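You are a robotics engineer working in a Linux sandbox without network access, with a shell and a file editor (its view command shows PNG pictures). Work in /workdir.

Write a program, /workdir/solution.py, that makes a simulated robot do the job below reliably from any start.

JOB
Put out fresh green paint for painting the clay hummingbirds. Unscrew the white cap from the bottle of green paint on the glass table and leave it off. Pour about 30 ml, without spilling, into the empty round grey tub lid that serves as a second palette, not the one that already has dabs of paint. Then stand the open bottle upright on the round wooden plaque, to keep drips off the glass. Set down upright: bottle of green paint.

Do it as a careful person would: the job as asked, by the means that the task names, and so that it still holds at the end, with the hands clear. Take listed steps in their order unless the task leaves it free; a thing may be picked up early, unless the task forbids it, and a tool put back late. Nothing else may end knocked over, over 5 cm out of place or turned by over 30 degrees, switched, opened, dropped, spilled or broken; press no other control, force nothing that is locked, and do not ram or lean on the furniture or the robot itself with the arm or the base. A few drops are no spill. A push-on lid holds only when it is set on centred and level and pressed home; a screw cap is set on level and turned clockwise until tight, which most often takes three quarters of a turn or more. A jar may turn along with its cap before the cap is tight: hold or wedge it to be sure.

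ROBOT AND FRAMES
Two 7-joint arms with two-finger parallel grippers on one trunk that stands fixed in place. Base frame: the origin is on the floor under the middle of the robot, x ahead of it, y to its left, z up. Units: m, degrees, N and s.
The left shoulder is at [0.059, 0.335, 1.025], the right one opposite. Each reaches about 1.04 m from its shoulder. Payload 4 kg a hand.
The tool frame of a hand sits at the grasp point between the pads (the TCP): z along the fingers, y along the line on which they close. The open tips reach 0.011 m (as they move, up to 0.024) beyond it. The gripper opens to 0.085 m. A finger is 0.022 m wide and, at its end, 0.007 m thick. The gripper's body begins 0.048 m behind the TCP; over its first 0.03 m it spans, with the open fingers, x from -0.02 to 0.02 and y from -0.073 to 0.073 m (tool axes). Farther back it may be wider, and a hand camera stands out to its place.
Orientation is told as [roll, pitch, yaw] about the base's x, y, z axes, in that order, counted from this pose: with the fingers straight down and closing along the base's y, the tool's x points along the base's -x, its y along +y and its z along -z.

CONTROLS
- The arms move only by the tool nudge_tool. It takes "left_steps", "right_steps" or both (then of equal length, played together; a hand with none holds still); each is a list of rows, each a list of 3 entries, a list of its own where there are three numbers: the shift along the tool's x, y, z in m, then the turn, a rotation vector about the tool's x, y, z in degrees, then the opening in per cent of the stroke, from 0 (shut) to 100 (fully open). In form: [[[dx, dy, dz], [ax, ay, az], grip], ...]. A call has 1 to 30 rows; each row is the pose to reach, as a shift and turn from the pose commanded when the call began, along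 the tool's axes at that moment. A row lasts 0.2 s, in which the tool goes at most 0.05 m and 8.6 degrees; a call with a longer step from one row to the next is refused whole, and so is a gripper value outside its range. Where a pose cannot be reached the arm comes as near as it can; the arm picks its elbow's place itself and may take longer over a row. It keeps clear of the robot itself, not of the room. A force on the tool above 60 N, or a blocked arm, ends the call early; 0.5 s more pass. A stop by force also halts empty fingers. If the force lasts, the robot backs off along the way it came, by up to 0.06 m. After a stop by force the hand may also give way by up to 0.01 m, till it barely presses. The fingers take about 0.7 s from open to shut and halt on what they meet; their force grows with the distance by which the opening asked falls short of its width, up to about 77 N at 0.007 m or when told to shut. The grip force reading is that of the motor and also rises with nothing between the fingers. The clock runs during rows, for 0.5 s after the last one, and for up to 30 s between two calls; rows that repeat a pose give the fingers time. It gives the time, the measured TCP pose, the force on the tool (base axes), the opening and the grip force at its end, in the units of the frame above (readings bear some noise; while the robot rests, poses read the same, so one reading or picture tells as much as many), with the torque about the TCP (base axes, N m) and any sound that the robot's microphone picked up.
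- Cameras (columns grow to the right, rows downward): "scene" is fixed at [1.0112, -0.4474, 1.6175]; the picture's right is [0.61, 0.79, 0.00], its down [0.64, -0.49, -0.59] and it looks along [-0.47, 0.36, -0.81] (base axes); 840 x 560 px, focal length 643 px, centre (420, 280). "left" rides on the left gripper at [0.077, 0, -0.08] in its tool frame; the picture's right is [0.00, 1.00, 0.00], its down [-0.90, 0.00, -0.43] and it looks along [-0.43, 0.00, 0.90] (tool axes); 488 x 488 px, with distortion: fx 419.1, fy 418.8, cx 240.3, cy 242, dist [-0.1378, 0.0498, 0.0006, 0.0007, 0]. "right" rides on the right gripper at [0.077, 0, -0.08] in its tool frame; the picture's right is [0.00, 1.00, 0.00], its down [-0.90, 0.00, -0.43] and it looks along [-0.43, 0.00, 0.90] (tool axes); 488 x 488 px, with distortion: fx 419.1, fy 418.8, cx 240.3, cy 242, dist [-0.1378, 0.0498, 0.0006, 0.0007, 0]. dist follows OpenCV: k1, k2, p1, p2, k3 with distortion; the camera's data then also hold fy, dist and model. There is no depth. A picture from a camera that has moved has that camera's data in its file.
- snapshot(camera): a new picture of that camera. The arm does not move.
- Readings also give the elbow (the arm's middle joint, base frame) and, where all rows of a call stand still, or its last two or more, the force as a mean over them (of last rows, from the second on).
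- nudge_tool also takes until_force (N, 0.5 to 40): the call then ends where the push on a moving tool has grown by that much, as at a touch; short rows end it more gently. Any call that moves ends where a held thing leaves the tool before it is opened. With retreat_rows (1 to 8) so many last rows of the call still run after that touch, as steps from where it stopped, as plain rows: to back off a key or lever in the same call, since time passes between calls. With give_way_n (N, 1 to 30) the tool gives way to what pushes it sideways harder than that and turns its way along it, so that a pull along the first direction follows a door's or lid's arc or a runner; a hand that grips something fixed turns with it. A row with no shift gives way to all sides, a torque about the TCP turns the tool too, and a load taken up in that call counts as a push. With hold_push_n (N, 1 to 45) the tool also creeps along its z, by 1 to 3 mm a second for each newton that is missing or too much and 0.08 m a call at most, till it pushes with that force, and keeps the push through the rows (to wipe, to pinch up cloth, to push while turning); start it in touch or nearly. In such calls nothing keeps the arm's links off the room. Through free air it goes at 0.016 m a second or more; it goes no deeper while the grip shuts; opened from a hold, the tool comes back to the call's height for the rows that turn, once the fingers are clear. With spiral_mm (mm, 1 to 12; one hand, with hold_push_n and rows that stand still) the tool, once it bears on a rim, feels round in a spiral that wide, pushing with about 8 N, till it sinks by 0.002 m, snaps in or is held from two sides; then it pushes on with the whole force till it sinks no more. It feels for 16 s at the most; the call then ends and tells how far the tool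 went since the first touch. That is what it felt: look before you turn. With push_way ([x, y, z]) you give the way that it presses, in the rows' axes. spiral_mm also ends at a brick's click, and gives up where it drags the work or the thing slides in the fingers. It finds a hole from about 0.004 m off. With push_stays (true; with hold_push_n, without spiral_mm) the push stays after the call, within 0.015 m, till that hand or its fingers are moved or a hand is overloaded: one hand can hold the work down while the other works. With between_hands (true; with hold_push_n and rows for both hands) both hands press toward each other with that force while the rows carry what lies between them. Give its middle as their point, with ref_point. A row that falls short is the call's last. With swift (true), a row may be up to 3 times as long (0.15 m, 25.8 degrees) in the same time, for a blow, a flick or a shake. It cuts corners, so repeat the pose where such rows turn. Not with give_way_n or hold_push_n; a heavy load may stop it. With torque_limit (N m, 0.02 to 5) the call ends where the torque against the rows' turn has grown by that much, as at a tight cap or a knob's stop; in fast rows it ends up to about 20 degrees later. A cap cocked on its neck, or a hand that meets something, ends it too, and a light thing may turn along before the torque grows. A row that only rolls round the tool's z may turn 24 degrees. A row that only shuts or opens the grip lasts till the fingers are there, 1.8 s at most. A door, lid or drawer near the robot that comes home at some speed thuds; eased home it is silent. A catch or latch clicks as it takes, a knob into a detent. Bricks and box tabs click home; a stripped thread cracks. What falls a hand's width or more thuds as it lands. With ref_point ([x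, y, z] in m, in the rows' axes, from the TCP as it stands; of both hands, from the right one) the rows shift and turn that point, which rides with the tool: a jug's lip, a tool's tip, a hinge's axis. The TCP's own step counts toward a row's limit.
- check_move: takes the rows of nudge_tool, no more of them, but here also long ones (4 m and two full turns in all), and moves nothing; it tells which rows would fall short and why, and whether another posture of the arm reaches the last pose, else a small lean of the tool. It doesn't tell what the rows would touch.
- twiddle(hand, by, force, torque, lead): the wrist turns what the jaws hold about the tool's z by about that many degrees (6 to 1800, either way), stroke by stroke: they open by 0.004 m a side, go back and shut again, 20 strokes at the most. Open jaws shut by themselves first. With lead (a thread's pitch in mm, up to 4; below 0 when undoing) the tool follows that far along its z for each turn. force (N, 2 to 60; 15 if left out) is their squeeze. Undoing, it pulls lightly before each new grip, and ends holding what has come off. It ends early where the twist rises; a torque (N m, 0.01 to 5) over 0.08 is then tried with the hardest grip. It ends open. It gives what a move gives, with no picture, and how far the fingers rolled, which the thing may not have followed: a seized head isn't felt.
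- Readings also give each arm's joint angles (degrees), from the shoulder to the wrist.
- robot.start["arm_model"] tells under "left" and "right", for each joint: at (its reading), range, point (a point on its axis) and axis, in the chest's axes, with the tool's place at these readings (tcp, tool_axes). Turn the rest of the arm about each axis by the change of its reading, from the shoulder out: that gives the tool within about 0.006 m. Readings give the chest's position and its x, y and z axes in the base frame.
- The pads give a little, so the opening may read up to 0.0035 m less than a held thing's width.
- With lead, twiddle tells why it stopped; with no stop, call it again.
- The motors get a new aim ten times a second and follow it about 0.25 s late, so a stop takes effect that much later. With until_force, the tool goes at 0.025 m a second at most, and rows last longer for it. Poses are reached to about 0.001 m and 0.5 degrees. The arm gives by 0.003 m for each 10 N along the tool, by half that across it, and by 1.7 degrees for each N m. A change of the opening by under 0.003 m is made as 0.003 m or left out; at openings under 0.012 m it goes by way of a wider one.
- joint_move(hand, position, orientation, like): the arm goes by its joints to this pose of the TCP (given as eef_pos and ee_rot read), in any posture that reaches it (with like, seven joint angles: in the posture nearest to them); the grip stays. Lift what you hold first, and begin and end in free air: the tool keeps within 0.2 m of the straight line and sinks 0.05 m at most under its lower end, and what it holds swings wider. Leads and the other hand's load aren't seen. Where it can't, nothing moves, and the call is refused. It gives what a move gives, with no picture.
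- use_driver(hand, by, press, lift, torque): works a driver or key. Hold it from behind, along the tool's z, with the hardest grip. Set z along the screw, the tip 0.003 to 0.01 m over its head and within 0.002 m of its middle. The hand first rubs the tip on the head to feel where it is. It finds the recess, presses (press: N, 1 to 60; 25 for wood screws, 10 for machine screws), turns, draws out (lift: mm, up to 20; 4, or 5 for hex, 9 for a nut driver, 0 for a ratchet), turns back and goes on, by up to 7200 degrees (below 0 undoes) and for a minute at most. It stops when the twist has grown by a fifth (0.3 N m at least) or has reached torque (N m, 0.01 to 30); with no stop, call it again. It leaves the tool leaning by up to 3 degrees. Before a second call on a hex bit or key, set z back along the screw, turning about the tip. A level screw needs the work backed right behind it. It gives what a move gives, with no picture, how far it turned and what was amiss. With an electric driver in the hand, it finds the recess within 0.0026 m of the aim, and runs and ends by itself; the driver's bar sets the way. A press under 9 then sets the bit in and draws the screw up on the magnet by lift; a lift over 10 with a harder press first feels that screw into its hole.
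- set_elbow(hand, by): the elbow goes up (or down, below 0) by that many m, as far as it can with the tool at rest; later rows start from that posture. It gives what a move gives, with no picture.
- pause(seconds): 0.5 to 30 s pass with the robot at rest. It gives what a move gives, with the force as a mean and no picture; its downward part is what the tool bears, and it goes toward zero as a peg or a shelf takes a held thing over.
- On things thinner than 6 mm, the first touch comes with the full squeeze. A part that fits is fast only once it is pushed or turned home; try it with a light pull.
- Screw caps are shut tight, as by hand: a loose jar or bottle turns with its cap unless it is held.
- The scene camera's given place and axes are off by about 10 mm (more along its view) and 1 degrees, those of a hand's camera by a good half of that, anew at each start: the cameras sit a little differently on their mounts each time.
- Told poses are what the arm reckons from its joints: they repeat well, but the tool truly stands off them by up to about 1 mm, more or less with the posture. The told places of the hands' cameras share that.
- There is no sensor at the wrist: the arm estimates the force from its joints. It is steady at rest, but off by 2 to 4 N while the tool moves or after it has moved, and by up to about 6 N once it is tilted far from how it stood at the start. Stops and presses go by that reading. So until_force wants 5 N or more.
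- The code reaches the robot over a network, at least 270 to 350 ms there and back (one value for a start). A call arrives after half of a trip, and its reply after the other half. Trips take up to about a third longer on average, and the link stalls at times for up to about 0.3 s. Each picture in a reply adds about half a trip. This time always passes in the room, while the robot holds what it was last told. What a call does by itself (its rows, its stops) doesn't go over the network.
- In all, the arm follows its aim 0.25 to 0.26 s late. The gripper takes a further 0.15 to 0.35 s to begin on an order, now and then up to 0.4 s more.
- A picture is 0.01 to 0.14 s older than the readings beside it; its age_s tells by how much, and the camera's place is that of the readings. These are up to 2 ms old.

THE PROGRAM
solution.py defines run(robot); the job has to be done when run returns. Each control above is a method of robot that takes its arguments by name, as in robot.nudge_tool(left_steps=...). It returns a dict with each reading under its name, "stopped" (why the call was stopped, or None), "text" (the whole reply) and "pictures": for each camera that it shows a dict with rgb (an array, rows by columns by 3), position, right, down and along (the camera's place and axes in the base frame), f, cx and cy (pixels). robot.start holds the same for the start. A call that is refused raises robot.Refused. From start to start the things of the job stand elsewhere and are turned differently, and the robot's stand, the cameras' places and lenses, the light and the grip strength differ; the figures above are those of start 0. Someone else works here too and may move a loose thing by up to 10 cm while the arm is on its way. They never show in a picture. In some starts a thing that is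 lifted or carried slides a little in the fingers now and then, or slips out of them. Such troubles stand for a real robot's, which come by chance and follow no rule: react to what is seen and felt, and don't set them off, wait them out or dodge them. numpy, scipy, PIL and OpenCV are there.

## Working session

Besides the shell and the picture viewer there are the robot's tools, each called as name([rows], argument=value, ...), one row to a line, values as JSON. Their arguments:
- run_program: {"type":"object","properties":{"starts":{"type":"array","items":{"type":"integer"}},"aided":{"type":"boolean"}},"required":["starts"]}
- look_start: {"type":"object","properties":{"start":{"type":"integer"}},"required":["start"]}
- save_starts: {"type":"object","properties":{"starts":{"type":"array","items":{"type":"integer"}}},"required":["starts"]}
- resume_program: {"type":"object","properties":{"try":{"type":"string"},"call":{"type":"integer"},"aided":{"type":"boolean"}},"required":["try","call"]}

Start 0 reads:
clock: 0.0
left_eef_pos: [0.4902, 0.2341, 1.0335]
left_ee_rot: [-0.2, 0.0, 0.0]
left_ft_force: [0.0, 0.0, 0.0]
left_ft_torque: [0.0, 0.0, 0.0]
left_opening: 0.0852
left_finger_force: 0.1
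left_joint angles: [-13.2, 23.2, -37.7, 84.8, 14.2, 76.7, 154.5]
left_elbow: [0.2161, 0.3729, 1.4131]
right_eef_pos: [0.5255, -0.1362, 0.995]
right_ee_rot: [0.0, 0.0, 0.0]
right_ft_force: [0.0, 0.0, 0.0]
right_ft_torque: [0.0, 0.0, 0.0]
right_opening: 0.0852
right_finger_force: 0.0
right_joint angles: [4.4, 32.3, -31.0, 76.8, 16.5, 75.3, 144.4]
right_elbow: [0.2822, -0.319, 1.382]
chest position: [-0.0001, 0.0001, 1.0249]
chest axes: [[1.0, 0.0, 0.0], [0.0, 1.0, 0.0], [0.0, 0.0, 1.0]]
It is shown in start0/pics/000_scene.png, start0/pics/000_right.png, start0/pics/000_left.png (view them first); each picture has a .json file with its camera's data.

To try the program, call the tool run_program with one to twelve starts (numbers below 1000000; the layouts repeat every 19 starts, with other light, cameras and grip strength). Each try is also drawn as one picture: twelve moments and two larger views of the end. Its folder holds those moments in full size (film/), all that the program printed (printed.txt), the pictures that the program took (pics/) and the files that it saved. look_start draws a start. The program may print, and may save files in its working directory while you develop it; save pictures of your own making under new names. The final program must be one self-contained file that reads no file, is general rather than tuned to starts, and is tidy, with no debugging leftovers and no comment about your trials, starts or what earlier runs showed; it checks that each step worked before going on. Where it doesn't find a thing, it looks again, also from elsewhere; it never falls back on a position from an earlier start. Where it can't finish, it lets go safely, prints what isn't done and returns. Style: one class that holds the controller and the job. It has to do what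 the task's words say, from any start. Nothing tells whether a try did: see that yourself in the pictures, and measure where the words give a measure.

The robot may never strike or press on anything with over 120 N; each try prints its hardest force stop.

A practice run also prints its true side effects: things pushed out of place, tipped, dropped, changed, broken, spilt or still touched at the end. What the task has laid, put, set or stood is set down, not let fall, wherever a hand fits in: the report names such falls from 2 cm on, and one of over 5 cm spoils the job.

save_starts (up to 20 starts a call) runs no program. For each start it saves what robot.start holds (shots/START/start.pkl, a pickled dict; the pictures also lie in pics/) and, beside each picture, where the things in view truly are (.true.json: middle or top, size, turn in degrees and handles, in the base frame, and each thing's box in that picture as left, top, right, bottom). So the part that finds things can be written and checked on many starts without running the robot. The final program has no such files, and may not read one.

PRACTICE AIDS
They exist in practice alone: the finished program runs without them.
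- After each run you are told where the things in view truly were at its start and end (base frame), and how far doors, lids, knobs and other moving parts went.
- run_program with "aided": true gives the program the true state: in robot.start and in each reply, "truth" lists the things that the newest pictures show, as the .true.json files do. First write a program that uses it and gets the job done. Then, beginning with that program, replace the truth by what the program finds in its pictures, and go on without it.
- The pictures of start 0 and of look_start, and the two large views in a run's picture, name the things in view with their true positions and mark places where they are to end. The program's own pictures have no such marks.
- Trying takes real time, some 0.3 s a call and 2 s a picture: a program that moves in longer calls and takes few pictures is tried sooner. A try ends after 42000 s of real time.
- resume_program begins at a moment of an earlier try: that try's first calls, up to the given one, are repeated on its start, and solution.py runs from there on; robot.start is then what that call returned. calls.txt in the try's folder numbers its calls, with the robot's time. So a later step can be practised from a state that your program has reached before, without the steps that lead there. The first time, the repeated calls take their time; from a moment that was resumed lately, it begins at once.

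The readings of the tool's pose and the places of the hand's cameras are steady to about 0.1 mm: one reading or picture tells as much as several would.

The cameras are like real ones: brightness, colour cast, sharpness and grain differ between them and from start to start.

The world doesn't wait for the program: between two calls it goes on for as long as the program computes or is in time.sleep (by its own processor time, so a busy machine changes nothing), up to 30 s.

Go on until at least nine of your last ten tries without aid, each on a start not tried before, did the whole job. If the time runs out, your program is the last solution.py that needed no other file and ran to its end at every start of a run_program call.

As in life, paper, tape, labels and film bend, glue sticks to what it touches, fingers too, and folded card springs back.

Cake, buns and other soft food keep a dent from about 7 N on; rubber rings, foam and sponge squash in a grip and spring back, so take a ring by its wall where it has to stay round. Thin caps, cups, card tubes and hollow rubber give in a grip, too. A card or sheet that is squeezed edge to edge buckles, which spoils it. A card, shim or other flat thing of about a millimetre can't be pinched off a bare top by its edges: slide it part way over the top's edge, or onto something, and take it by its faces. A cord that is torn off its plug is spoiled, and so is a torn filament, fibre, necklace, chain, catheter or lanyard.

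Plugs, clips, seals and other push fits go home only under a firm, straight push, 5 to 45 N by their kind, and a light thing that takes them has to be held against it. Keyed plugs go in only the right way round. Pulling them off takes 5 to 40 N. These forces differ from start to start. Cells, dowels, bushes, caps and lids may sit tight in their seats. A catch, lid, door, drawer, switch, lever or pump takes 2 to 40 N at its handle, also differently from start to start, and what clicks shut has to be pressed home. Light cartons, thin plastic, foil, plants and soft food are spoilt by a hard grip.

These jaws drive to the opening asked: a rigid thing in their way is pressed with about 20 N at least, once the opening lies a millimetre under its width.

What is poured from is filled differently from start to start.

```bash
cd /workdir; ls -laR . | head -50; cat start0/pics/*.json; nproc; free -g; python3 -c "import cv2, numpy, scipy; print(cv2.__version__, numpy.__version__, scipy.__version__)"; pip list 2>/dev/null
```

```text
.:
total 16
drwxr-xr-x  4 agent agent 4096 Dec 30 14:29 .
drwxr-xr-x 22 root  root  4096 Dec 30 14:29 ..
drwxr-xr-x  2 agent agent 4096 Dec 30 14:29 pics
drwxr-xr-x  3 agent agent 4096 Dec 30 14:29 start0

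./pics:
total 8
drwxr-xr-x 2 agent agent 4096 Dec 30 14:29 .
drwxr-xr-x 4 agent agent 4096 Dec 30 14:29 ..

./start0:
total 12
drwxr-xr-x 3 agent agent 4096 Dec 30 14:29 .
drwxr-xr-x 4 agent agent 4096 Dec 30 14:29 ..
drwxr-xr-x 2 agent agent 4096 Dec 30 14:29 pics

./start0/pics:
total 1272
drwxr-xr-x 2 agent agent   4096 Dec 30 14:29 .
drwxr-xr-x 3 agent agent   4096 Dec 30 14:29 ..
-rw-r--r-- 1 agent agent    272 Jan  1  1970 000_left.json
-rw-r--r-- 1 agent agent 257118 Jan  1  1970 000_left.png
-rw-r--r-- 1 agent agent    274 Jan  1  1970 000_right.json
-rw-r--r-- 1 agent agent 308905 Jan  1  1970 000_right.png
-rw-r--r-- 1 agent agent    197 Jan  1  1970 000_scene.json
-rw-r--r-- 1 agent agent 711123 Jan  1  1970 000_scene.png
{"position": [0.413, 0.2327, 1.1118], "right": [-0.0013, 1.0, -0.0019], "down": [0.9023, 0.002, 0.4309], "along": [0.431, -0.0012, -0.9023], "f": 419.1, "cx": 240.3, "cy": 242.0, "fy": 418.8, "dist": [-0.1378, 0.0498, 0.0006, 0.0007, 0], "model": "radial", "age_s": 0.047}{"position": [0.4484, -0.1369, 1.0764], "right": [-0.0019, 1.0, 0.0019], "down": [0.9029, 0.0009, 0.4297], "along": [0.4297, 0.0025, -0.9029], "f": 419.1, "cx": 240.3, "cy": 242.0, "fy": 418.8, "dist": [-0.1378, 0.0498, 0.0006, 0.0007, 0], "model": "radial", "age_s": 0.046}{"position": [1.0112, -0.4474, 1.6175], "right": [0.6111, 0.7915, 0.0], "down": [0.6376, -0.4923, -0.5925], "along": [-0.469, 0.3621, -0.8055], "f": 643.0, "cx": 420.0, "cy": 280.0, "age_s": 0.077}2
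               total        used        free      shared  buff/cache   available
Mem:               3           0           3           0           0           3
Swap:              0           0           0
4.12.0 2.3.5 1.16.1
```

View /workdir/start0/pics/000_scene.png

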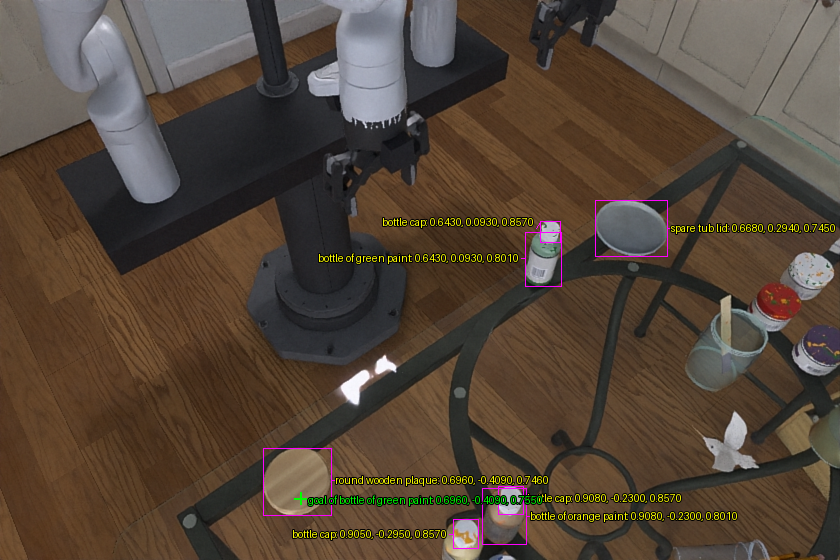

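View /workdir/start0/pics/000_right.png

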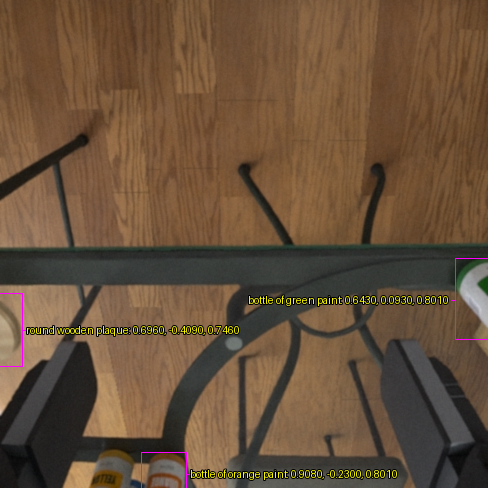

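View /workdir/start0/pics/000_left.png

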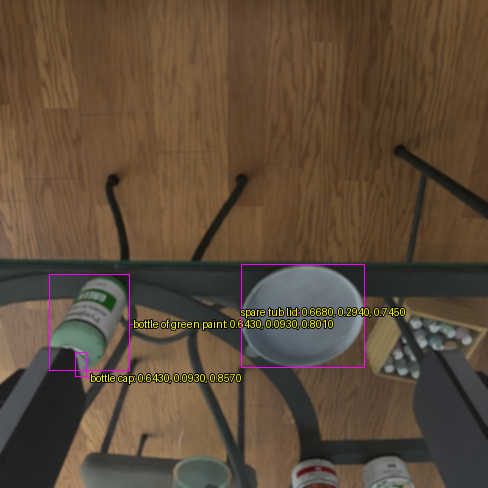

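save_starts(starts=[0,1,2,3,4,5,6,7,8,9,10,11,12,13,14,15,16,17,18])

```text
shots/0: start.pkl, pics/000_scene.true.json, pics/000_right.true.json, pics/000_left.true.json
shots/1: start.pkl, pics/000_scene.true.json, pics/000_right.true.json, pics/000_left.true.json
shots/2: start.pkl, pics/000_scene.true.json, pics/000_right.true.json, pics/000_left.true.json
shots/3: start.pkl, pics/000_scene.true.json, pics/000_right.true.json, pics/000_left.true.json
shots/4: start.pkl, pics/000_scene.true.json, pics/000_right.true.json, pics/000_left.true.json
shots/5: start.pkl, pics/000_scene.true.json, pics/000_right.true.json, pics/000_left.true.json
shots/6: start.pkl, pics/000_scene.true.json, pics/000_right.true.json, pics/000_left.true.json
shots/7: start.pkl, pics/000_scene.true.json, pics/000_right.true.json, pics/000_left.true.json
shots/8: start.pkl, pics/000_scene.true.json, pics/000_right.true.json, pics/000_left.true.json
shots/9: start.pkl, pics/000_scene.true.json, pics/000_right.true.json, pics/000_left.true.json
shots/10: start.pkl, pics/000_scene.true.json, pics/000_right.true.json, pics/000_left.true.json
shots/11: start.pkl, pics/000_scene.true.json, pics/000_right.true.json, pics/000_left.true.json
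shots/12: start.pkl, pics/000_scene.true.json, pics/000_right.true.json, pics/000_left.true.json
shots/13: start.pkl, pics/000_scene.true.json, pics/000_right.true.json, pics/000_left.true.json
shots/14: start.pkl, pics/000_scene.true.json, pics/000_right.true.json, pics/000_left.true.json
shots/15: start.pkl, pics/000_scene.true.json, pics/000_right.true.json, pics/000_left.true.json
shots/16: start.pkl, pics/000_scene.true.json, pics/000_right.true.json, pics/000_left.true.json
shots/17: start.pkl, pics/000_scene.true.json, pics/000_right.true.json, pics/000_left.true.json
shots/18: start.pkl, pics/000_scene.true.json, pics/000_right.true.json, pics/000_left.true.json
```

```bash
cd /workdir; ls shots/0 shots/0/pics; cat shots/0/pics/*.true.json; python3 -c "
import pickle
d=pickle.load(open('shots/0/start.pkl','rb'))
for k,v in d.items():
    if k=='pictures':
        for c,p in v.items(): print(c,{a:(b if a!='rgb' else b.shape) for a,b in p.items()})
    else: print(k,v)
"
```

```text
shots/0:
pics
start.pkl

shots/0/pics:
000_left.json
000_left.png
000_left.true.json
000_right.json
000_right.png
000_right.true.json
000_scene.json
000_scene.png
000_scene.true.json
{"time_s": 0.0, "things": [{"name": "bottle of green paint", "centre": [0.643, 0.093, 0.801], "size": [0.046, 0.046, 0.123], "yaw": -91.0, "tilt": 0, "foot_top_z": [0.74, 0.863], "box": [49, 274, 129, 370]}, {"name": "spare tub lid", "centre": [0.668, 0.294, 0.745], "size": [0.126, 0.126, 0.009], "yaw": -1.0, "tilt": 0, "foot_top_z": [0.74, 0.749], "box": [241, 264, 364, 367]}, {"name": "round wooden plaque", "centre": [0.696, -0.409, 0.746], "size": [0.09, 0.09, 0.012], "yaw": 95.0, "tilt": 0, "foot_top_z": [0.74, 0.752]}, {"name": "bottle cap", "centre": [0.643, 0.093, 0.857], "size": [0.027, 0.027, 0.019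], "yaw": -91.0, "tilt": 0, "foot_top_z": [0.847, 0.866], "box": [75, 352, 86, 376]}, {"name": "bottle cap", "centre": [0.908, -0.23, 0.857], "size": [0.027, 0.027, 0.019], "yaw": -100.0, "tilt": 0, "foot_top_z": [0.847, 0.866]}, {"name": "bottle cap", "centre": [0.905, -0.295, 0.857], "size": [0.027, 0.027, 0.019], "yaw": -80.0, "tilt": 0, "foot_top_z": [0.847, 0.866]}, {"name": "bottle of orange paint", "centre": [0.908, -0.23, 0.801], "size": [0.046, 0.046, 0.123], "yaw": -100.0, "tilt": 0, "foot_top_z": [0.74, 0.863]}]}{"time_s": 0.0, "things": [{"name": "bottle of green paint", "centre": [0.643, 0.093, 0.801], "size": [0.046, 0.046, 0.123], "yaw": -91.0, "tilt": 0, "foot_top_z": [0.74, 0.863], "box": [455, 258, 497, 339]}, {"name": "spare tub lid", "centre": [0.668, 0.294, 0.745], "size": [0.126, 0.126, 0.009], "yaw": -1.0, "tilt": 0, "foot_top_z": [0.74, 0.749]}, {"name": "round wooden plaque", "centre": [0.696, -0.409, 0.746], "size": [0.09, 0.09, 0.012], "yaw": 95.0, "tilt": 0, "foot_top_z": [0.74, 0.752], "box": [-16, 293, 22, 366]}, {"name": "bottle cap", "centre": [0.643, 0.093, 0.857], "size": [0.027, 0.027, 0.019], "yaw": -91.0, "tilt": 0, "foot_top_z": [0.847, 0.866]}, {"name": "bottle cap", "centre": [0.908, -0.23, 0.857], "size": [0.027, 0.027, 0.019], "yaw": -100.0, "tilt": 0, "foot_top_z": [0.847, 0.866]}, {"name": "bottle cap", "centre": [0.905, -0.295, 0.857], "size": [0.027, 0.027, 0.019], "yaw": -80.0, "tilt": 0, "foot_top_z": [0.847, 0.866]}, {"name": "bottle of orange paint", "centre": [0.908, -0.23, 0.801], "size": [0.046, 0.046, 0.123], "yaw": -100.0, "tilt": 0, "foot_top_z": [0.74, 0.863], "box": [141, 452, 186, 498]}]}{"time_s": 0.0, "things": [{"name": "bottle of green paint", "centre": [0.643, 0.093, 0.801], "size": [0.046, 0.046, 0.123], "yaw":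 -91.0, "tilt": 0, "foot_top_z": [0.74, 0.863], "box": [525, 232, 561, 286]}, {"name": "spare tub lid", "centre": [0.668, 0.294, 0.745], "size": [0.126, 0.126, 0.009], "yaw": -1.0, "tilt": 0, "foot_top_z": [0.74, 0.749], "box": [595, 200, 667, 256]}, {"name": "round wooden plaque", "centre": [0.696, -0.409, 0.746], "size": [0.09, 0.09, 0.012], "yaw": 95.0, "tilt": 0, "foot_top_z": [0.74, 0.752], "box": [263, 448, 331, 515]}, {"name": "bottle cap", "centre": [0.643, 0.093, 0.857], "size": [0.027, 0.027, 0.019], "yaw": -91.0, "tilt": 0, "foot_top_z": [0.847, 0.866], "box": [540, 221, 560, 242]}, {"name": "bottle cap", "centre": [0.908, -0.23, 0.857], "size": [0.027, 0.027, 0.019], "yaw": -100.0, "tilt": 0, "foot_top_z": [0.847, 0.866], "box": [498, 486, 523, 514]}, {"name": "bottle cap", "centre": [0.905, -0.295, 0.857], "size": [0.027, 0.027, 0.019], "yaw": -80.0, "tilt": 0, "foot_top_z": [0.847, 0.866], "box": [453, 519, 478, 548]}, {"name": "bottle of orange paint", "centre": [0.908, -0.23, 0.801], "size": [0.046, 0.046, 0.123], "yaw": -100.0, "tilt": 0, "foot_top_z": [0.74, 0.863], "box": [482, 488, 526, 544]}]}stopped None
text clock: 0.0
left_eef_pos: [0.4902, 0.2341, 1.0335]
left_ee_rot: [-0.2, 0.0, 0.0]
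left_ft_force: [0.0, 0.0, 0.0]
left_ft_torque: [0.0, 0.0, 0.0]
left_opening: 0.0852
left_finger_force: 0.1
left_joint angles: [-13.2, 23.2, -37.7, 84.8, 14.2, 76.7, 154.5]
left_elbow: [0.2161, 0.3729, 1.4131]
right_eef_pos: [0.5255, -0.1362, 0.995]
right_ee_rot: [0.0, 0.0, 0.0]
right_ft_force: [0.0, 0.0, 0.0]
right_ft_torque: [0.0, 0.0, 0.0]
right_opening: 0.0852
right_finger_force: 0.0
right_joint angles: [4.4, 32.3, -31.0, 76.8, 16.5, 75.3, 144.4]
right_elbow: [0.2822, -0.319, 1.382]
chest position: [-0.0001, 0.0001, 1.0249]
chest axes: [[1.0, 0.0, 0.0], [0.0, 1.0, 0.0], [0.0, 0.0, 1.0]]
clock 0.0
left_eef_pos [0.4902, 0.2341, 1.0335]
left_ee_rot [-0.2, 0.0, 0.0]
left_ft_force [0.0, 0.0, 0.0]
left_ft_torque [0.0, 0.0, 0.0]
left_opening 0.0852
left_finger_force 0.1
left_joint angles [-13.2, 23.2, -37.7, 84.8, 14.2, 76.7, 154.5]
left_elbow [0.2161, 0.3729, 1.4131]
right_eef_pos [0.5255, -0.1362, 0.995]
right_ee_rot [0.0, 0.0, 0.0]
right_ft_force [0.0, 0.0, 0.0]
right_ft_torque [0.0, 0.0, 0.0]
right_opening 0.0852
right_finger_force 0.0
right_joint angles [4.4, 32.3, -31.0, 76.8, 16.5, 75.3, 144.4]
right_elbow [0.2822, -0.319, 1.382]
chest position [-0.0001, 0.0001, 1.0249]
chest axes [[1.0, 0.0, 0.0], [0.0, 1.0, 0.0], [0.0, 0.0, 1.0]]
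scene {'position': array([ 1.0112, -0.4474,  1.6175]), 'right': array([0.6111, 0.7915, 0.    ]), 'down': array([ 0.6376, -0.4923, -0.5925]), 'along': array([-0.469 ,  0.3621, -0.8055]), 'f': 643.0, 'cx': 420.0, 'cy': 280.0, 'age_s': 0.077, 'rgb': (560, 840, 3)}
right {'position': array([ 0.4484, -0.1369,  1.0764]), 'right': array([-0.0019,  1.    ,  0.0019]), 'down': array([9.029e-01, 9.000e-04, 4.297e-01]), 'along': array([ 0.4297,  0.0025, -0.9029]), 'f': 419.1, 'cx': 240.3, 'cy': 242.0, 'fy': 418.8, 'dist': array([-0.1378,  0.0498,  0.0006,  0.0007,  0.    ]), 'model': 'radial', 'age_s': 0.046, 'rgb': (488, 488, 3)}
left {'position': array([0.413 , 0.2327, 1.1118]), 'right': array([-0.0013,  1.    , -0.0019]), 'down': array([0.9023, 0.002 , 0.4309]), 'along': array([ 0.431 , -0.0012, -0.9023]), 'f': 419.1, 'cx': 240.3, 'cy': 242.0, 'fy': 418.8, 'dist': array([-0.1378,  0.0498,  0.0006,  0.0007,  0.    ]), 'model': 'radial', 'age_s': 0.047, 'rgb': (488, 488, 3)}
arm_model {'left': {'at': [-13.16, 23.21, -37.74, 84.83, 14.17, 76.72, 154.47], 'range': [[-175.0, 175.0], [-126.0, 126.0], [-175.0, 175.0], [2.0, 145.0], [-175.0, 175.0], [-117.0, 117.0], [-175.0, 175.0]], 'point': [[0.06, 0.33, -0.1284], [0.0588, 0.3352, 0.0], [0.138, 0.3603, 0.1934], [0.2164, 0.3735, 0.3883], [0.3971, 0.28, 0.3424], [0.4901, 0.2353, 0.3183], [0.4901, 0.2346, 0.1508]], 'axis': [[0.0, 0.0, -1.0], [-0.2276, 0.9737, 0.0], [0.3837, 0.0897, 0.9191], [0.3677, 0.8981, -0.2412], [0.8782, -0.4207, -0.2276], [0.4314, 0.9021, -0.0028], [0.0008, -0.0035, -1.0]], 'slides': [False, False, False, False, False, False, False], 'tcp': [0.4903, 0.2341, 0.0088], 'tool_axes': [[-1.0, 0.0005, -0.0008], [0.0005, 1.0, -0.0035], [0.0008, -0.0035, -1.0]]}, 'right': {'at': [4.43, 32.27, -30.97, 76.84, 16.46, 75.33, 144.41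], 'range': [[-175.0, 175.0], [-126.0, 126.0], [-175.0, 175.0], [2.0, 145.0], [-175.0, 175.0], [-117.0, 117.0], [-175.0, 175.0]], 'point': [[0.06, -0.33, -0.1284], [0.0604, -0.3354, 0.0], [0.1729, -0.333, 0.1779], [0.2817, -0.3191, 0.3575], [0.4424, -0.1965, 0.3065], [0.5256, -0.1366, 0.2797], [0.5255, -0.1364, 0.1122]], 'axis': [[0.0, 0.0, 1.0], [-0.0772, 0.997, 0.0], [-0.5323, -0.0412, -0.8455], [-0.5, 0.8213, 0.2747], [-0.7864, -0.5635, 0.2532], [-0.5823, 0.813, 0.0006], [0.0003, -0.0005, 1.0]], 'slides': [False, False, False, False, False, False, False], 'tcp': [0.5254, -0.1363, -0.0298], 'tool_axes': [[-1.0, -0.0004, 0.0003], [-0.0004, 1.0, 0.0005], [-0.0003, 0.0005, -1.0]]}}
```

```bash
cd /workdir; mkdir -p dev; cat > dev/mont.py <<'E'
import pickle,cv2,numpy as np
ims=[pickle.load(open(f'shots/{i}/start.pkl','rb'))['pictures']['scene']['rgb'] for i in range(19)]
for k in range(0,19,6):
    s=ims[k:k+6]
    s=[cv2.putText(np.ascontiguousarray(im[:,:,::-1]),str(k+j),(10,30),0,1,(0,255,255),2) for j,im in enumerate(s)]
    while len(s)<6: s.append(np.zeros_like(s[0]))
    cv2.imwrite(f'dev/m{k}.jpg',np.vstack([np.hstack(s[i:i+2]) for i in (0,2,4)]))
E
python3 dev/mont.py
```

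```text
(no output)
```

View /workdir/dev/m0.jpg

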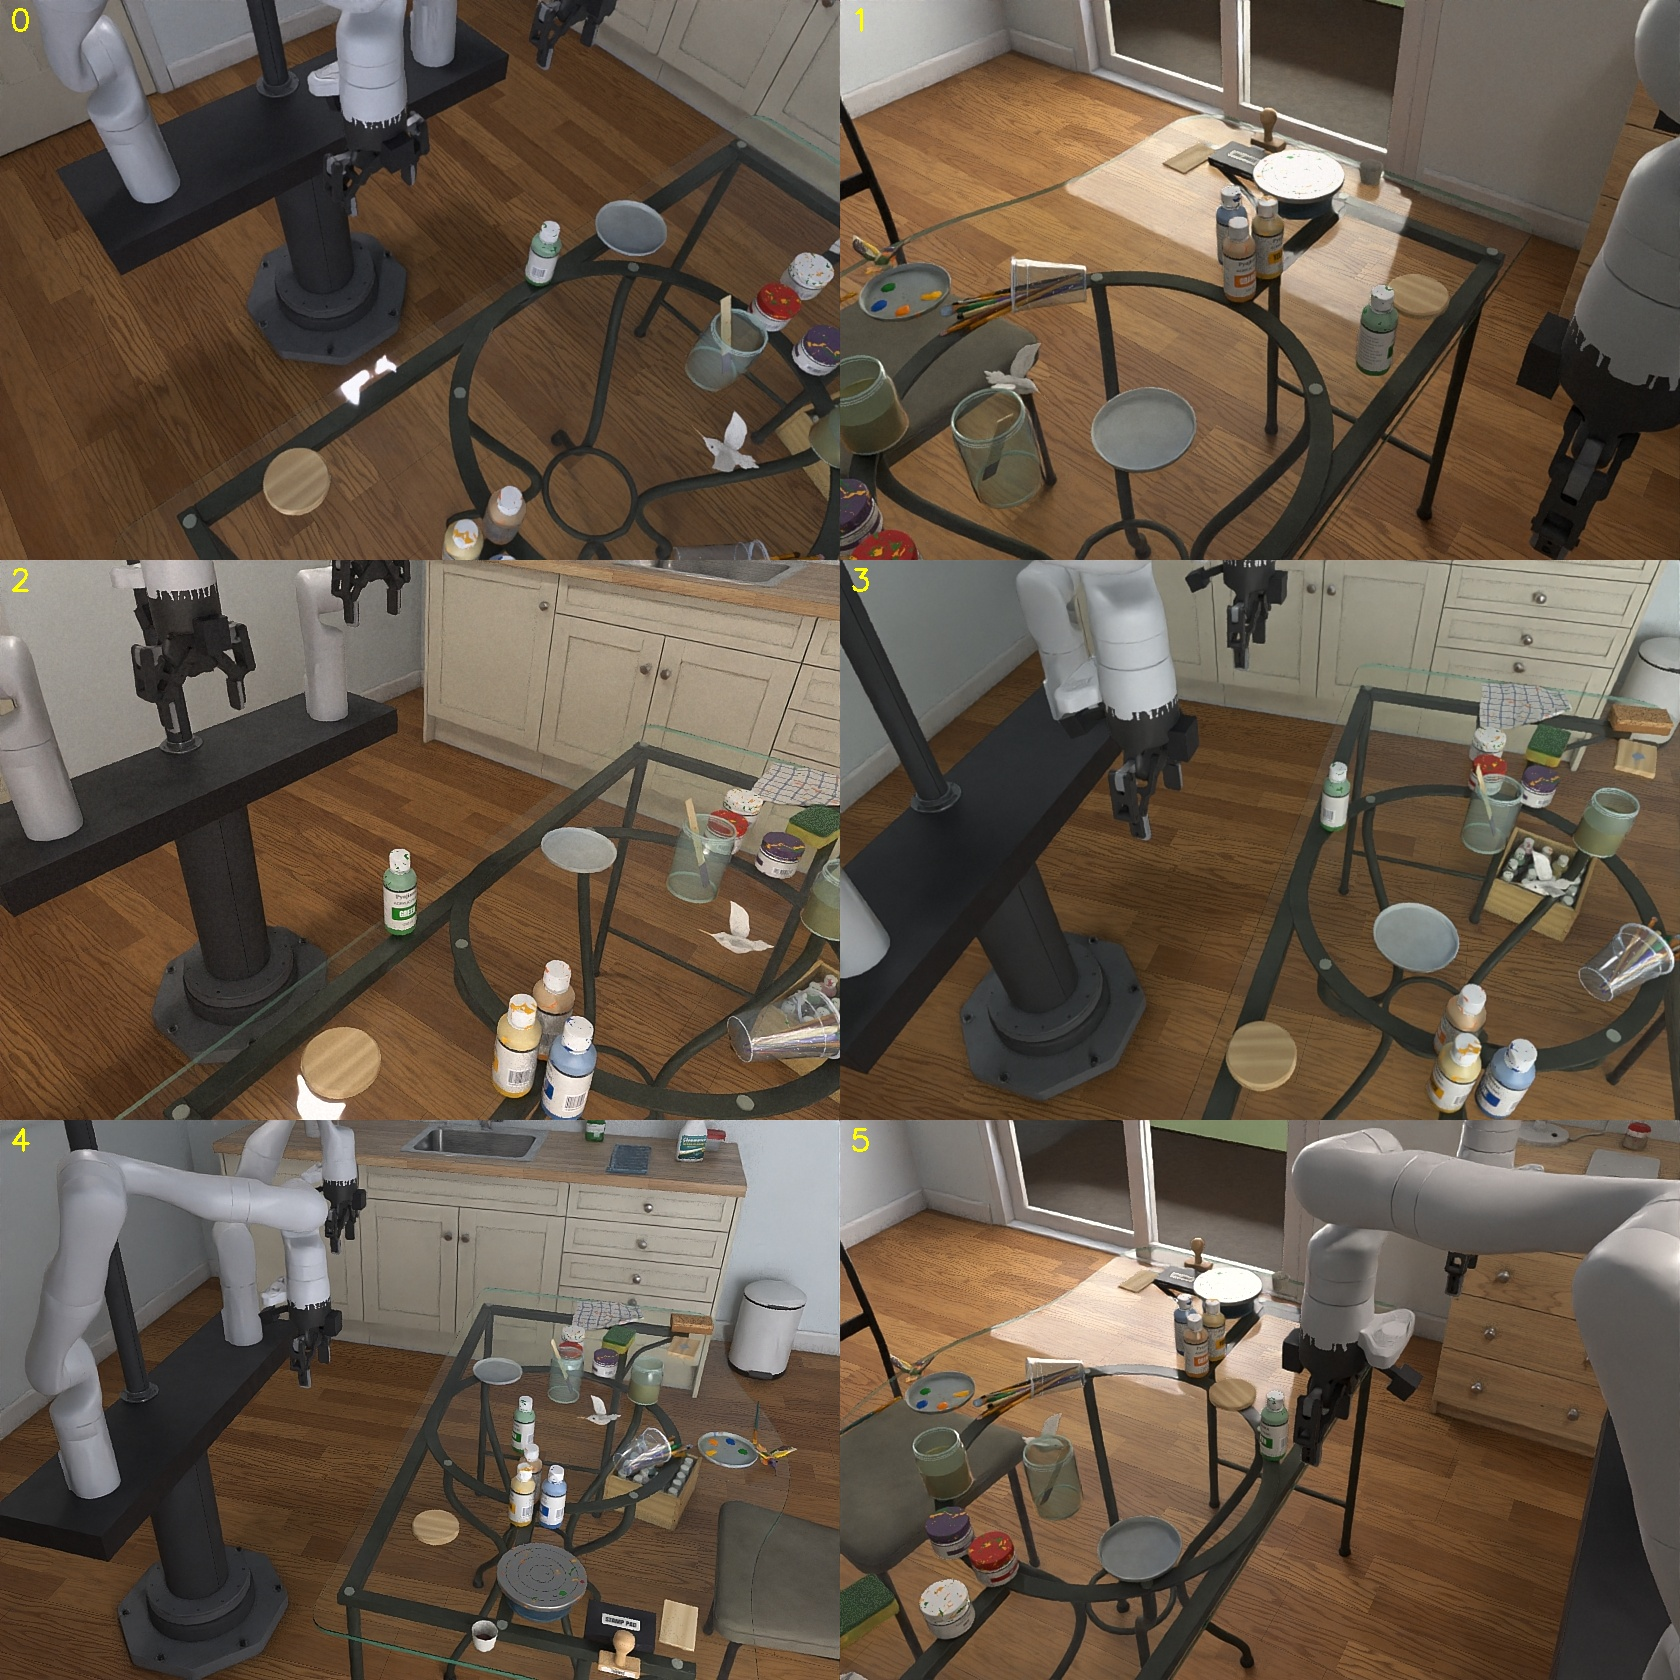

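View /workdir/dev/m6.jpg

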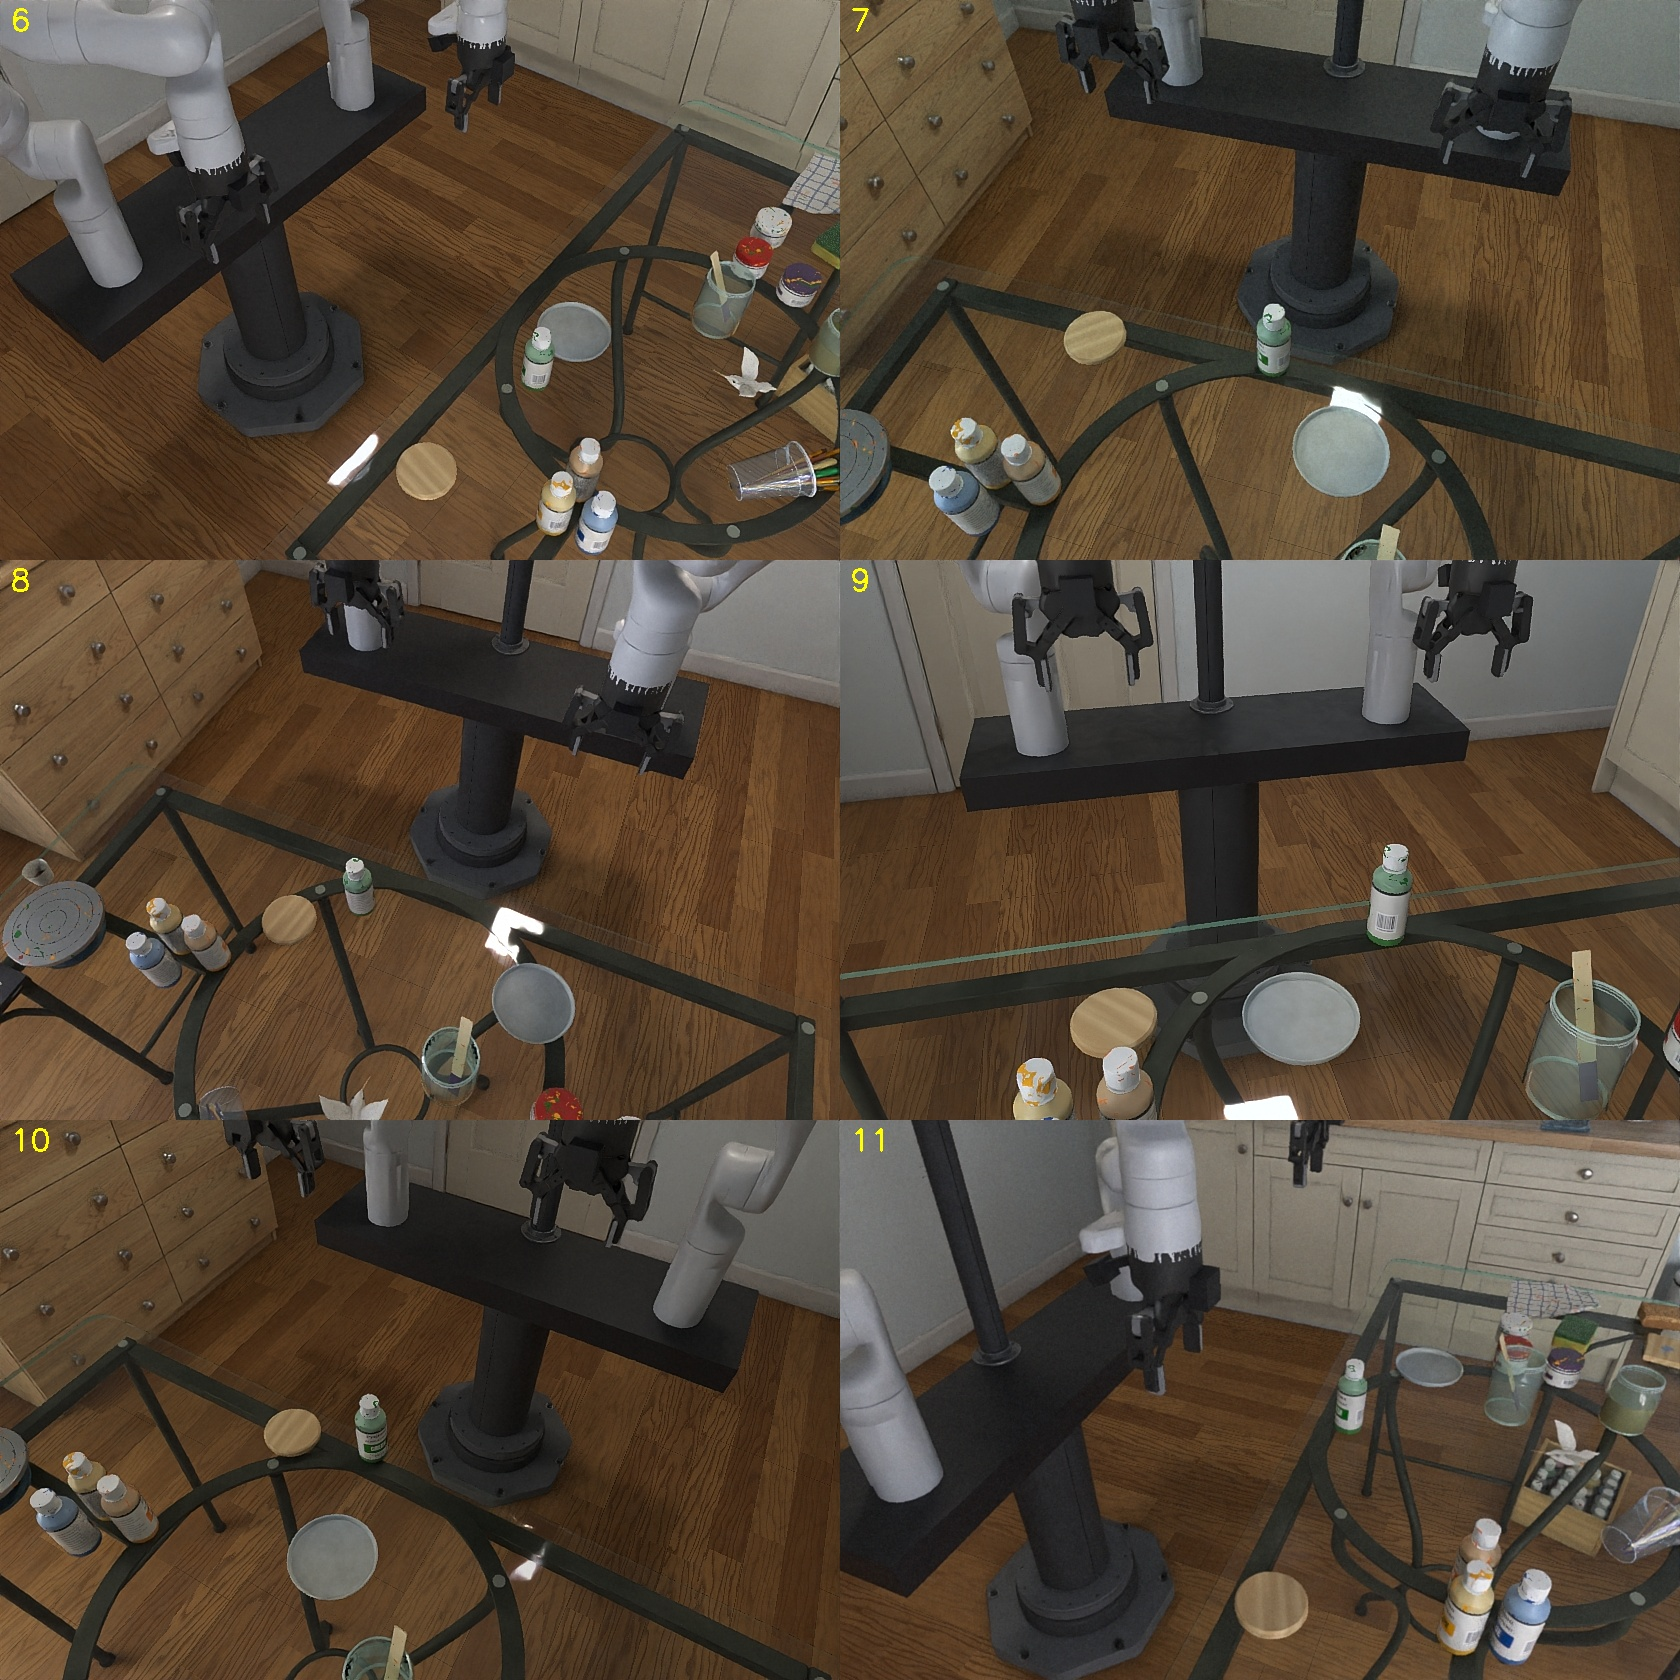

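View /workdir/dev/m12.jpg

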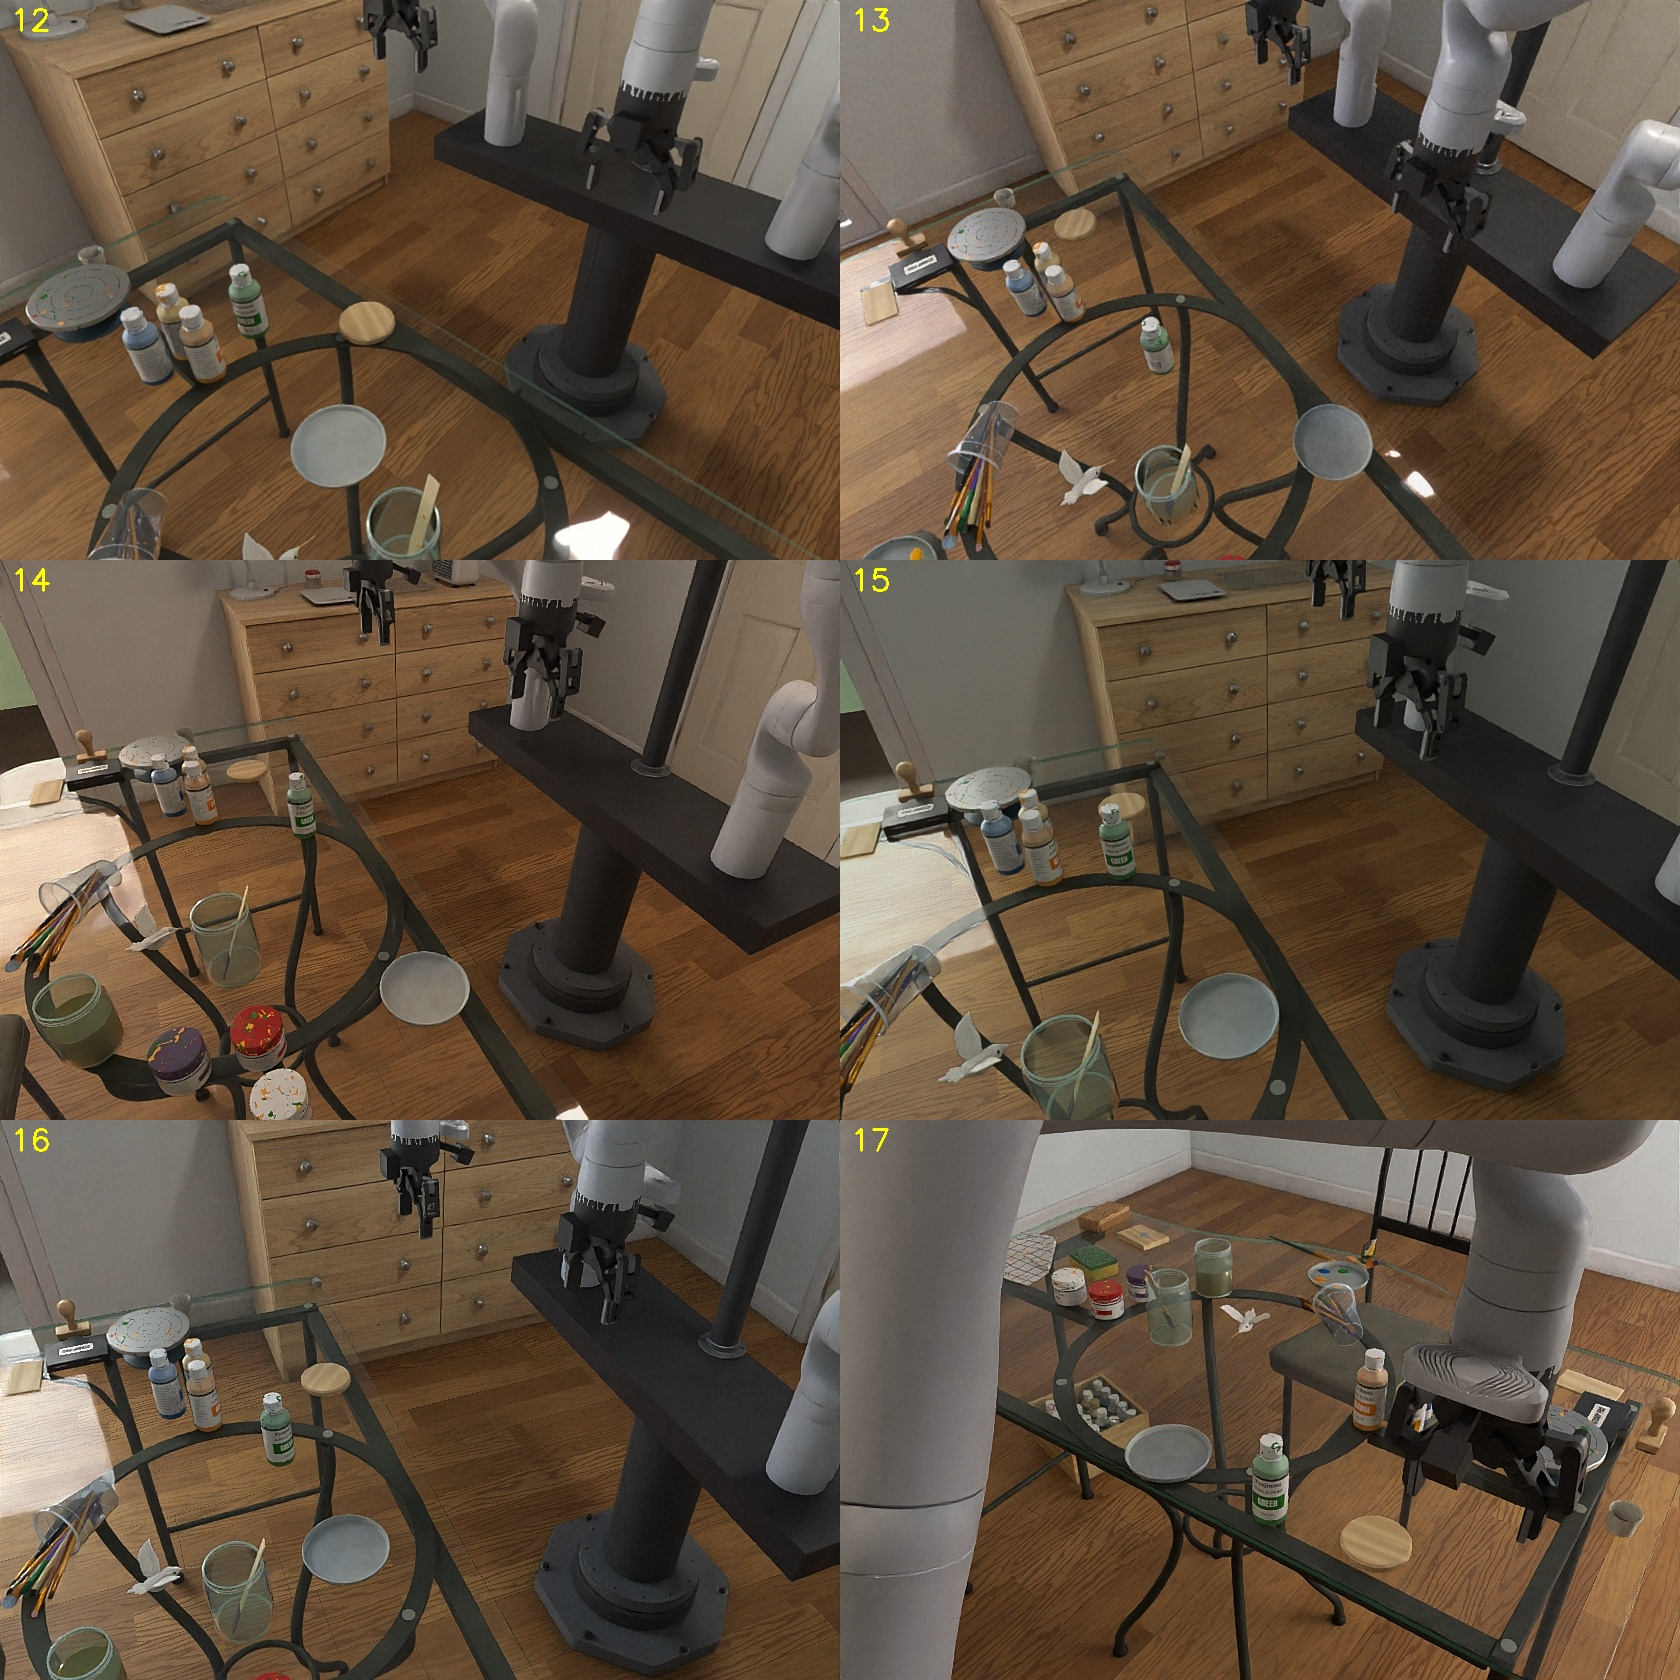

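```bash
cd /workdir; cat > dev/lay.py <<'E'
import pickle,json,numpy as np
for i in range(19):
    d=pickle.load(open(f'shots/{i}/start.pkl','rb'))
    t=json.load(open(f'shots/{i}/pics/000_scene.true.json'))['things']
    print(i,'L',d['left_eef_pos'],'R',d['right_eef_pos'],d['chest position'], d['pictures']['scene']['position'])
    print('   ',' | '.join(f"{x['name'][-11:]} {x['centre']} {x['yaw']}" for x in t if 'cap' not in x['name']))
names={}
for i in range(19):
    for x in json.load(open(f'shots/{i}/pics/000_scene.true.json'))['things']:
        names.setdefault(x['name'],set()).add(tuple(x['size']))
print(names)
E
python3 dev/lay.py
```

```text
0 L [0.4902, 0.2341, 1.0335] R [0.5255, -0.1362, 0.995] [-0.0001, 0.0001, 1.0249] [ 1.0112 -0.4474  1.6175]
    green paint [0.643, 0.093, 0.801] -91.0 | are tub lid [0.668, 0.294, 0.745] -1.0 | oden plaque [0.696, -0.409, 0.746] 95.0 | range paint [0.908, -0.23, 0.801] -100.0
1 L [0.4528, 0.0797, 1.0419] R [0.4638, -0.2843, 1.0497] [0.0, -0.0, 1.0249] [0.458  0.4505 1.4705]
    green paint [0.731, -0.215, 0.801] -50.0 | are tub lid [0.902, 0.04, 0.745] -168.0 | oden plaque [0.742, -0.367, 0.746] 3.0
2 L [0.4527, 0.0828, 1.0966] R [0.4818, -0.2511, 1.0496] [0.0, -0.0001, 1.0247] [ 1.1472 -0.6444  1.3553]
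    green paint [0.691, -0.131, 0.801] 73.0 | are tub lid [0.797, 0.203, 0.745] -165.0 | oden plaque [0.794, -0.351, 0.746] 90.0
3 L [0.5089, 0.1907, 1.0287] R [0.5134, -0.1806, 1.0146] [0.0001, 0.0, 1.0248] [ 0.7842 -0.6679  1.4882]
    green paint [0.672, 0.145, 0.801] -142.0 | are tub lid [0.843, -0.069, 0.745] 33.0 | oden plaque [0.678, -0.312, 0.746] -158.0
4 L [0.4057, 0.2176, 1.0958] R [0.5036, -0.2027, 1.014] [0.0, -0.0001, 1.0248] [ 1.0261 -1.3269  1.7259]
    green paint [0.869, 0.038, 0.801] -60.0 | are tub lid [0.756, 0.342, 0.745] -44.0 | oden plaque [0.756, -0.266, 0.746] 4.0
5 L [0.4942, 0.2253, 1.0568] R [0.4359, -0.1464, 1.0949] [0.0001, -0.0, 1.0249] [0.2685 0.8905 1.6551]
    green paint [0.674, -0.033, 0.801] 139.0 | are tub lid [0.761, 0.254, 0.745] -109.0 | oden plaque [0.81, -0.143, 0.746] 156.0
6 L [0.5195, 0.16, 1.0167] R [0.4516, -0.3032, 1.0561] [-0.0, -0.0001, 1.0247] [ 1.1063 -0.7138  1.7817]
    green paint [0.805, -0.06, 0.801] -81.0 | are tub lid [0.804, 0.061, 0.745] -9.0 | oden plaque [0.767, -0.296, 0.746] -8.0
7 L [0.5195, 0.265, 1.0174] R [0.4928, -0.2296, 1.0093] [-0.0001, -0.0001, 1.0249] [1.1738 0.1652 1.5223]
    green paint [0.703, 0.05, 0.801] 27.0 | are tub lid [0.808, 0.169, 0.745] 88.0 | oden plaque [0.733, -0.214, 0.746] -46.0
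8 L [0.5121, 0.2958, 1.0196] R [0.4434, -0.1215, 1.0613] [0.0003, 0.0, 1.0249] [1.1277 0.2759 1.5898]
    green paint [0.729, -0.008, 0.801] -114.0 | are tub lid [0.78, 0.309, 0.745] -56.0 | oden plaque [0.803, -0.107, 0.746] 175.0
9 L [0.4821, 0.2509, 0.9942] R [0.496, -0.2228, 1.026] [0.0, -0.0, 1.0248] [ 1.2902 -0.2137  1.314 ]
    green paint [0.68, 0.092, 0.801] -62.0 | are tub lid [0.789, -0.045, 0.745] -50.0 | oden plaque [0.754, -0.239, 0.746] -133.0
10 L [0.4289, 0.1651, 1.0974] R [0.4867, -0.2425, 1.0682] [0.0, -0.0, 1.0247] [1.0434 0.2794 1.4923]
    green paint [0.633, -0.015, 0.801] 151.0 | are tub lid [0.811, 0.03, 0.745] -88.0 | oden plaque [0.667, -0.146, 0.746] 7.0
11 L [0.4723, 0.2679, 1.0755] R [0.4833, -0.2486, 1.0076] [-0.0, 0.0002, 1.0247] [ 0.7916 -0.7631  1.4027]
    green paint [0.635, 0.04, 0.801] -52.0 | are tub lid [0.733, 0.266, 0.745] -73.0 | oden plaque [0.638, -0.334, 0.746] 116.0 | ellow paint [0.855, -0.295, 0.801] -80.0 | range paint [0.858, -0.23, 0.801] -100.0
12 L [0.5204, 0.155, 1.0048] R [0.4503, -0.305, 1.0476] [-0.0, -0.0001, 1.0248] [1.1835 0.3734 1.4176]
    green paint [0.861, -0.253, 0.801] 126.0 | are tub lid [0.92, 0.008, 0.745] 7.0 | oden plaque [0.735, -0.126, 0.746] -110.0
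13 L [0.4918, 0.2314, 1.0546] R [0.4227, -0.181, 1.0713] [0.0002, 0.0, 1.0248] [0.9759 0.5235 1.5585]
    green paint [0.829, 0.019, 0.801] 12.0 | are tub lid [0.684, 0.306, 0.745] -77.0 | oden plaque [0.806, -0.394, 0.746] -127.0
14 L [0.4334, 0.1538, 1.0494] R [0.5082, -0.2811, 1.0441] [-0.0, 0.0001, 1.0248] [0.9218 0.7576 1.3641]
    green paint [0.744, -0.102, 0.801] -167.0 | are tub lid [0.7, 0.334, 0.745] -51.0 | oden plaque [0.794, -0.383, 0.746] 4.0
15 L [0.5189, 0.1622, 1.0344] R [0.4192, -0.1885, 1.0866] [-0.0001, -0.0001, 1.0247] [0.941  0.67   1.3545]
    green paint [0.846, -0.095, 0.801] 171.0 | are tub lid [0.792, 0.241, 0.745] 179.0 | oden plaque [0.801, -0.277, 0.746] -88.0
16 L [0.4135, 0.2009, 1.0738] R [0.5172, -0.1655, 1.0334] [-0.0001, -0.0, 1.025] [0.9493 0.937  1.6226]
    green paint [0.814, -0.004, 0.801] -150.0 | are tub lid [0.772, 0.219, 0.745] 35.0 | oden plaque [0.69, -0.172, 0.746] 49.0
17 L [0.3734, 0.0423, 1.04] R [0.5078, -0.5088, 1.037] [-0.0001, 0.0001, 1.0248] [ 0.0578 -0.6173  1.4415]
    green paint [0.658, -0.22, 0.801] -65.0 | are tub lid [0.674, -0.032, 0.745] -66.0 | oden plaque [0.689, -0.36, 0.746] -82.0
18 L [0.4592, 0.2913, 1.0699] R [0.5071, -0.1952, 1.0311] [0.0001, -0.0, 1.0249] [ 1.1734 -0.4927  1.481 ]
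    green paint [0.675, 0.122, 0.801] 82.0 | are tub lid [0.765, 0.289, 0.745] 8.0 | oden plaque [0.656, -0.345, 0.746] 48.0
{'bottle of green paint': {(0.046, 0.046, 0.123)}, 'spare tub lid': {(0.126, 0.126, 0.009)}, 'round wooden plaque': {(0.09, 0.09, 0.012)}, 'bottle cap': {(0.027, 0.027, 0.019)}, 'bottle of orange paint': {(0.046, 0.046, 0.123)}, 'bottle of yellow paint': {(0.046, 0.046, 0.123)}}
```

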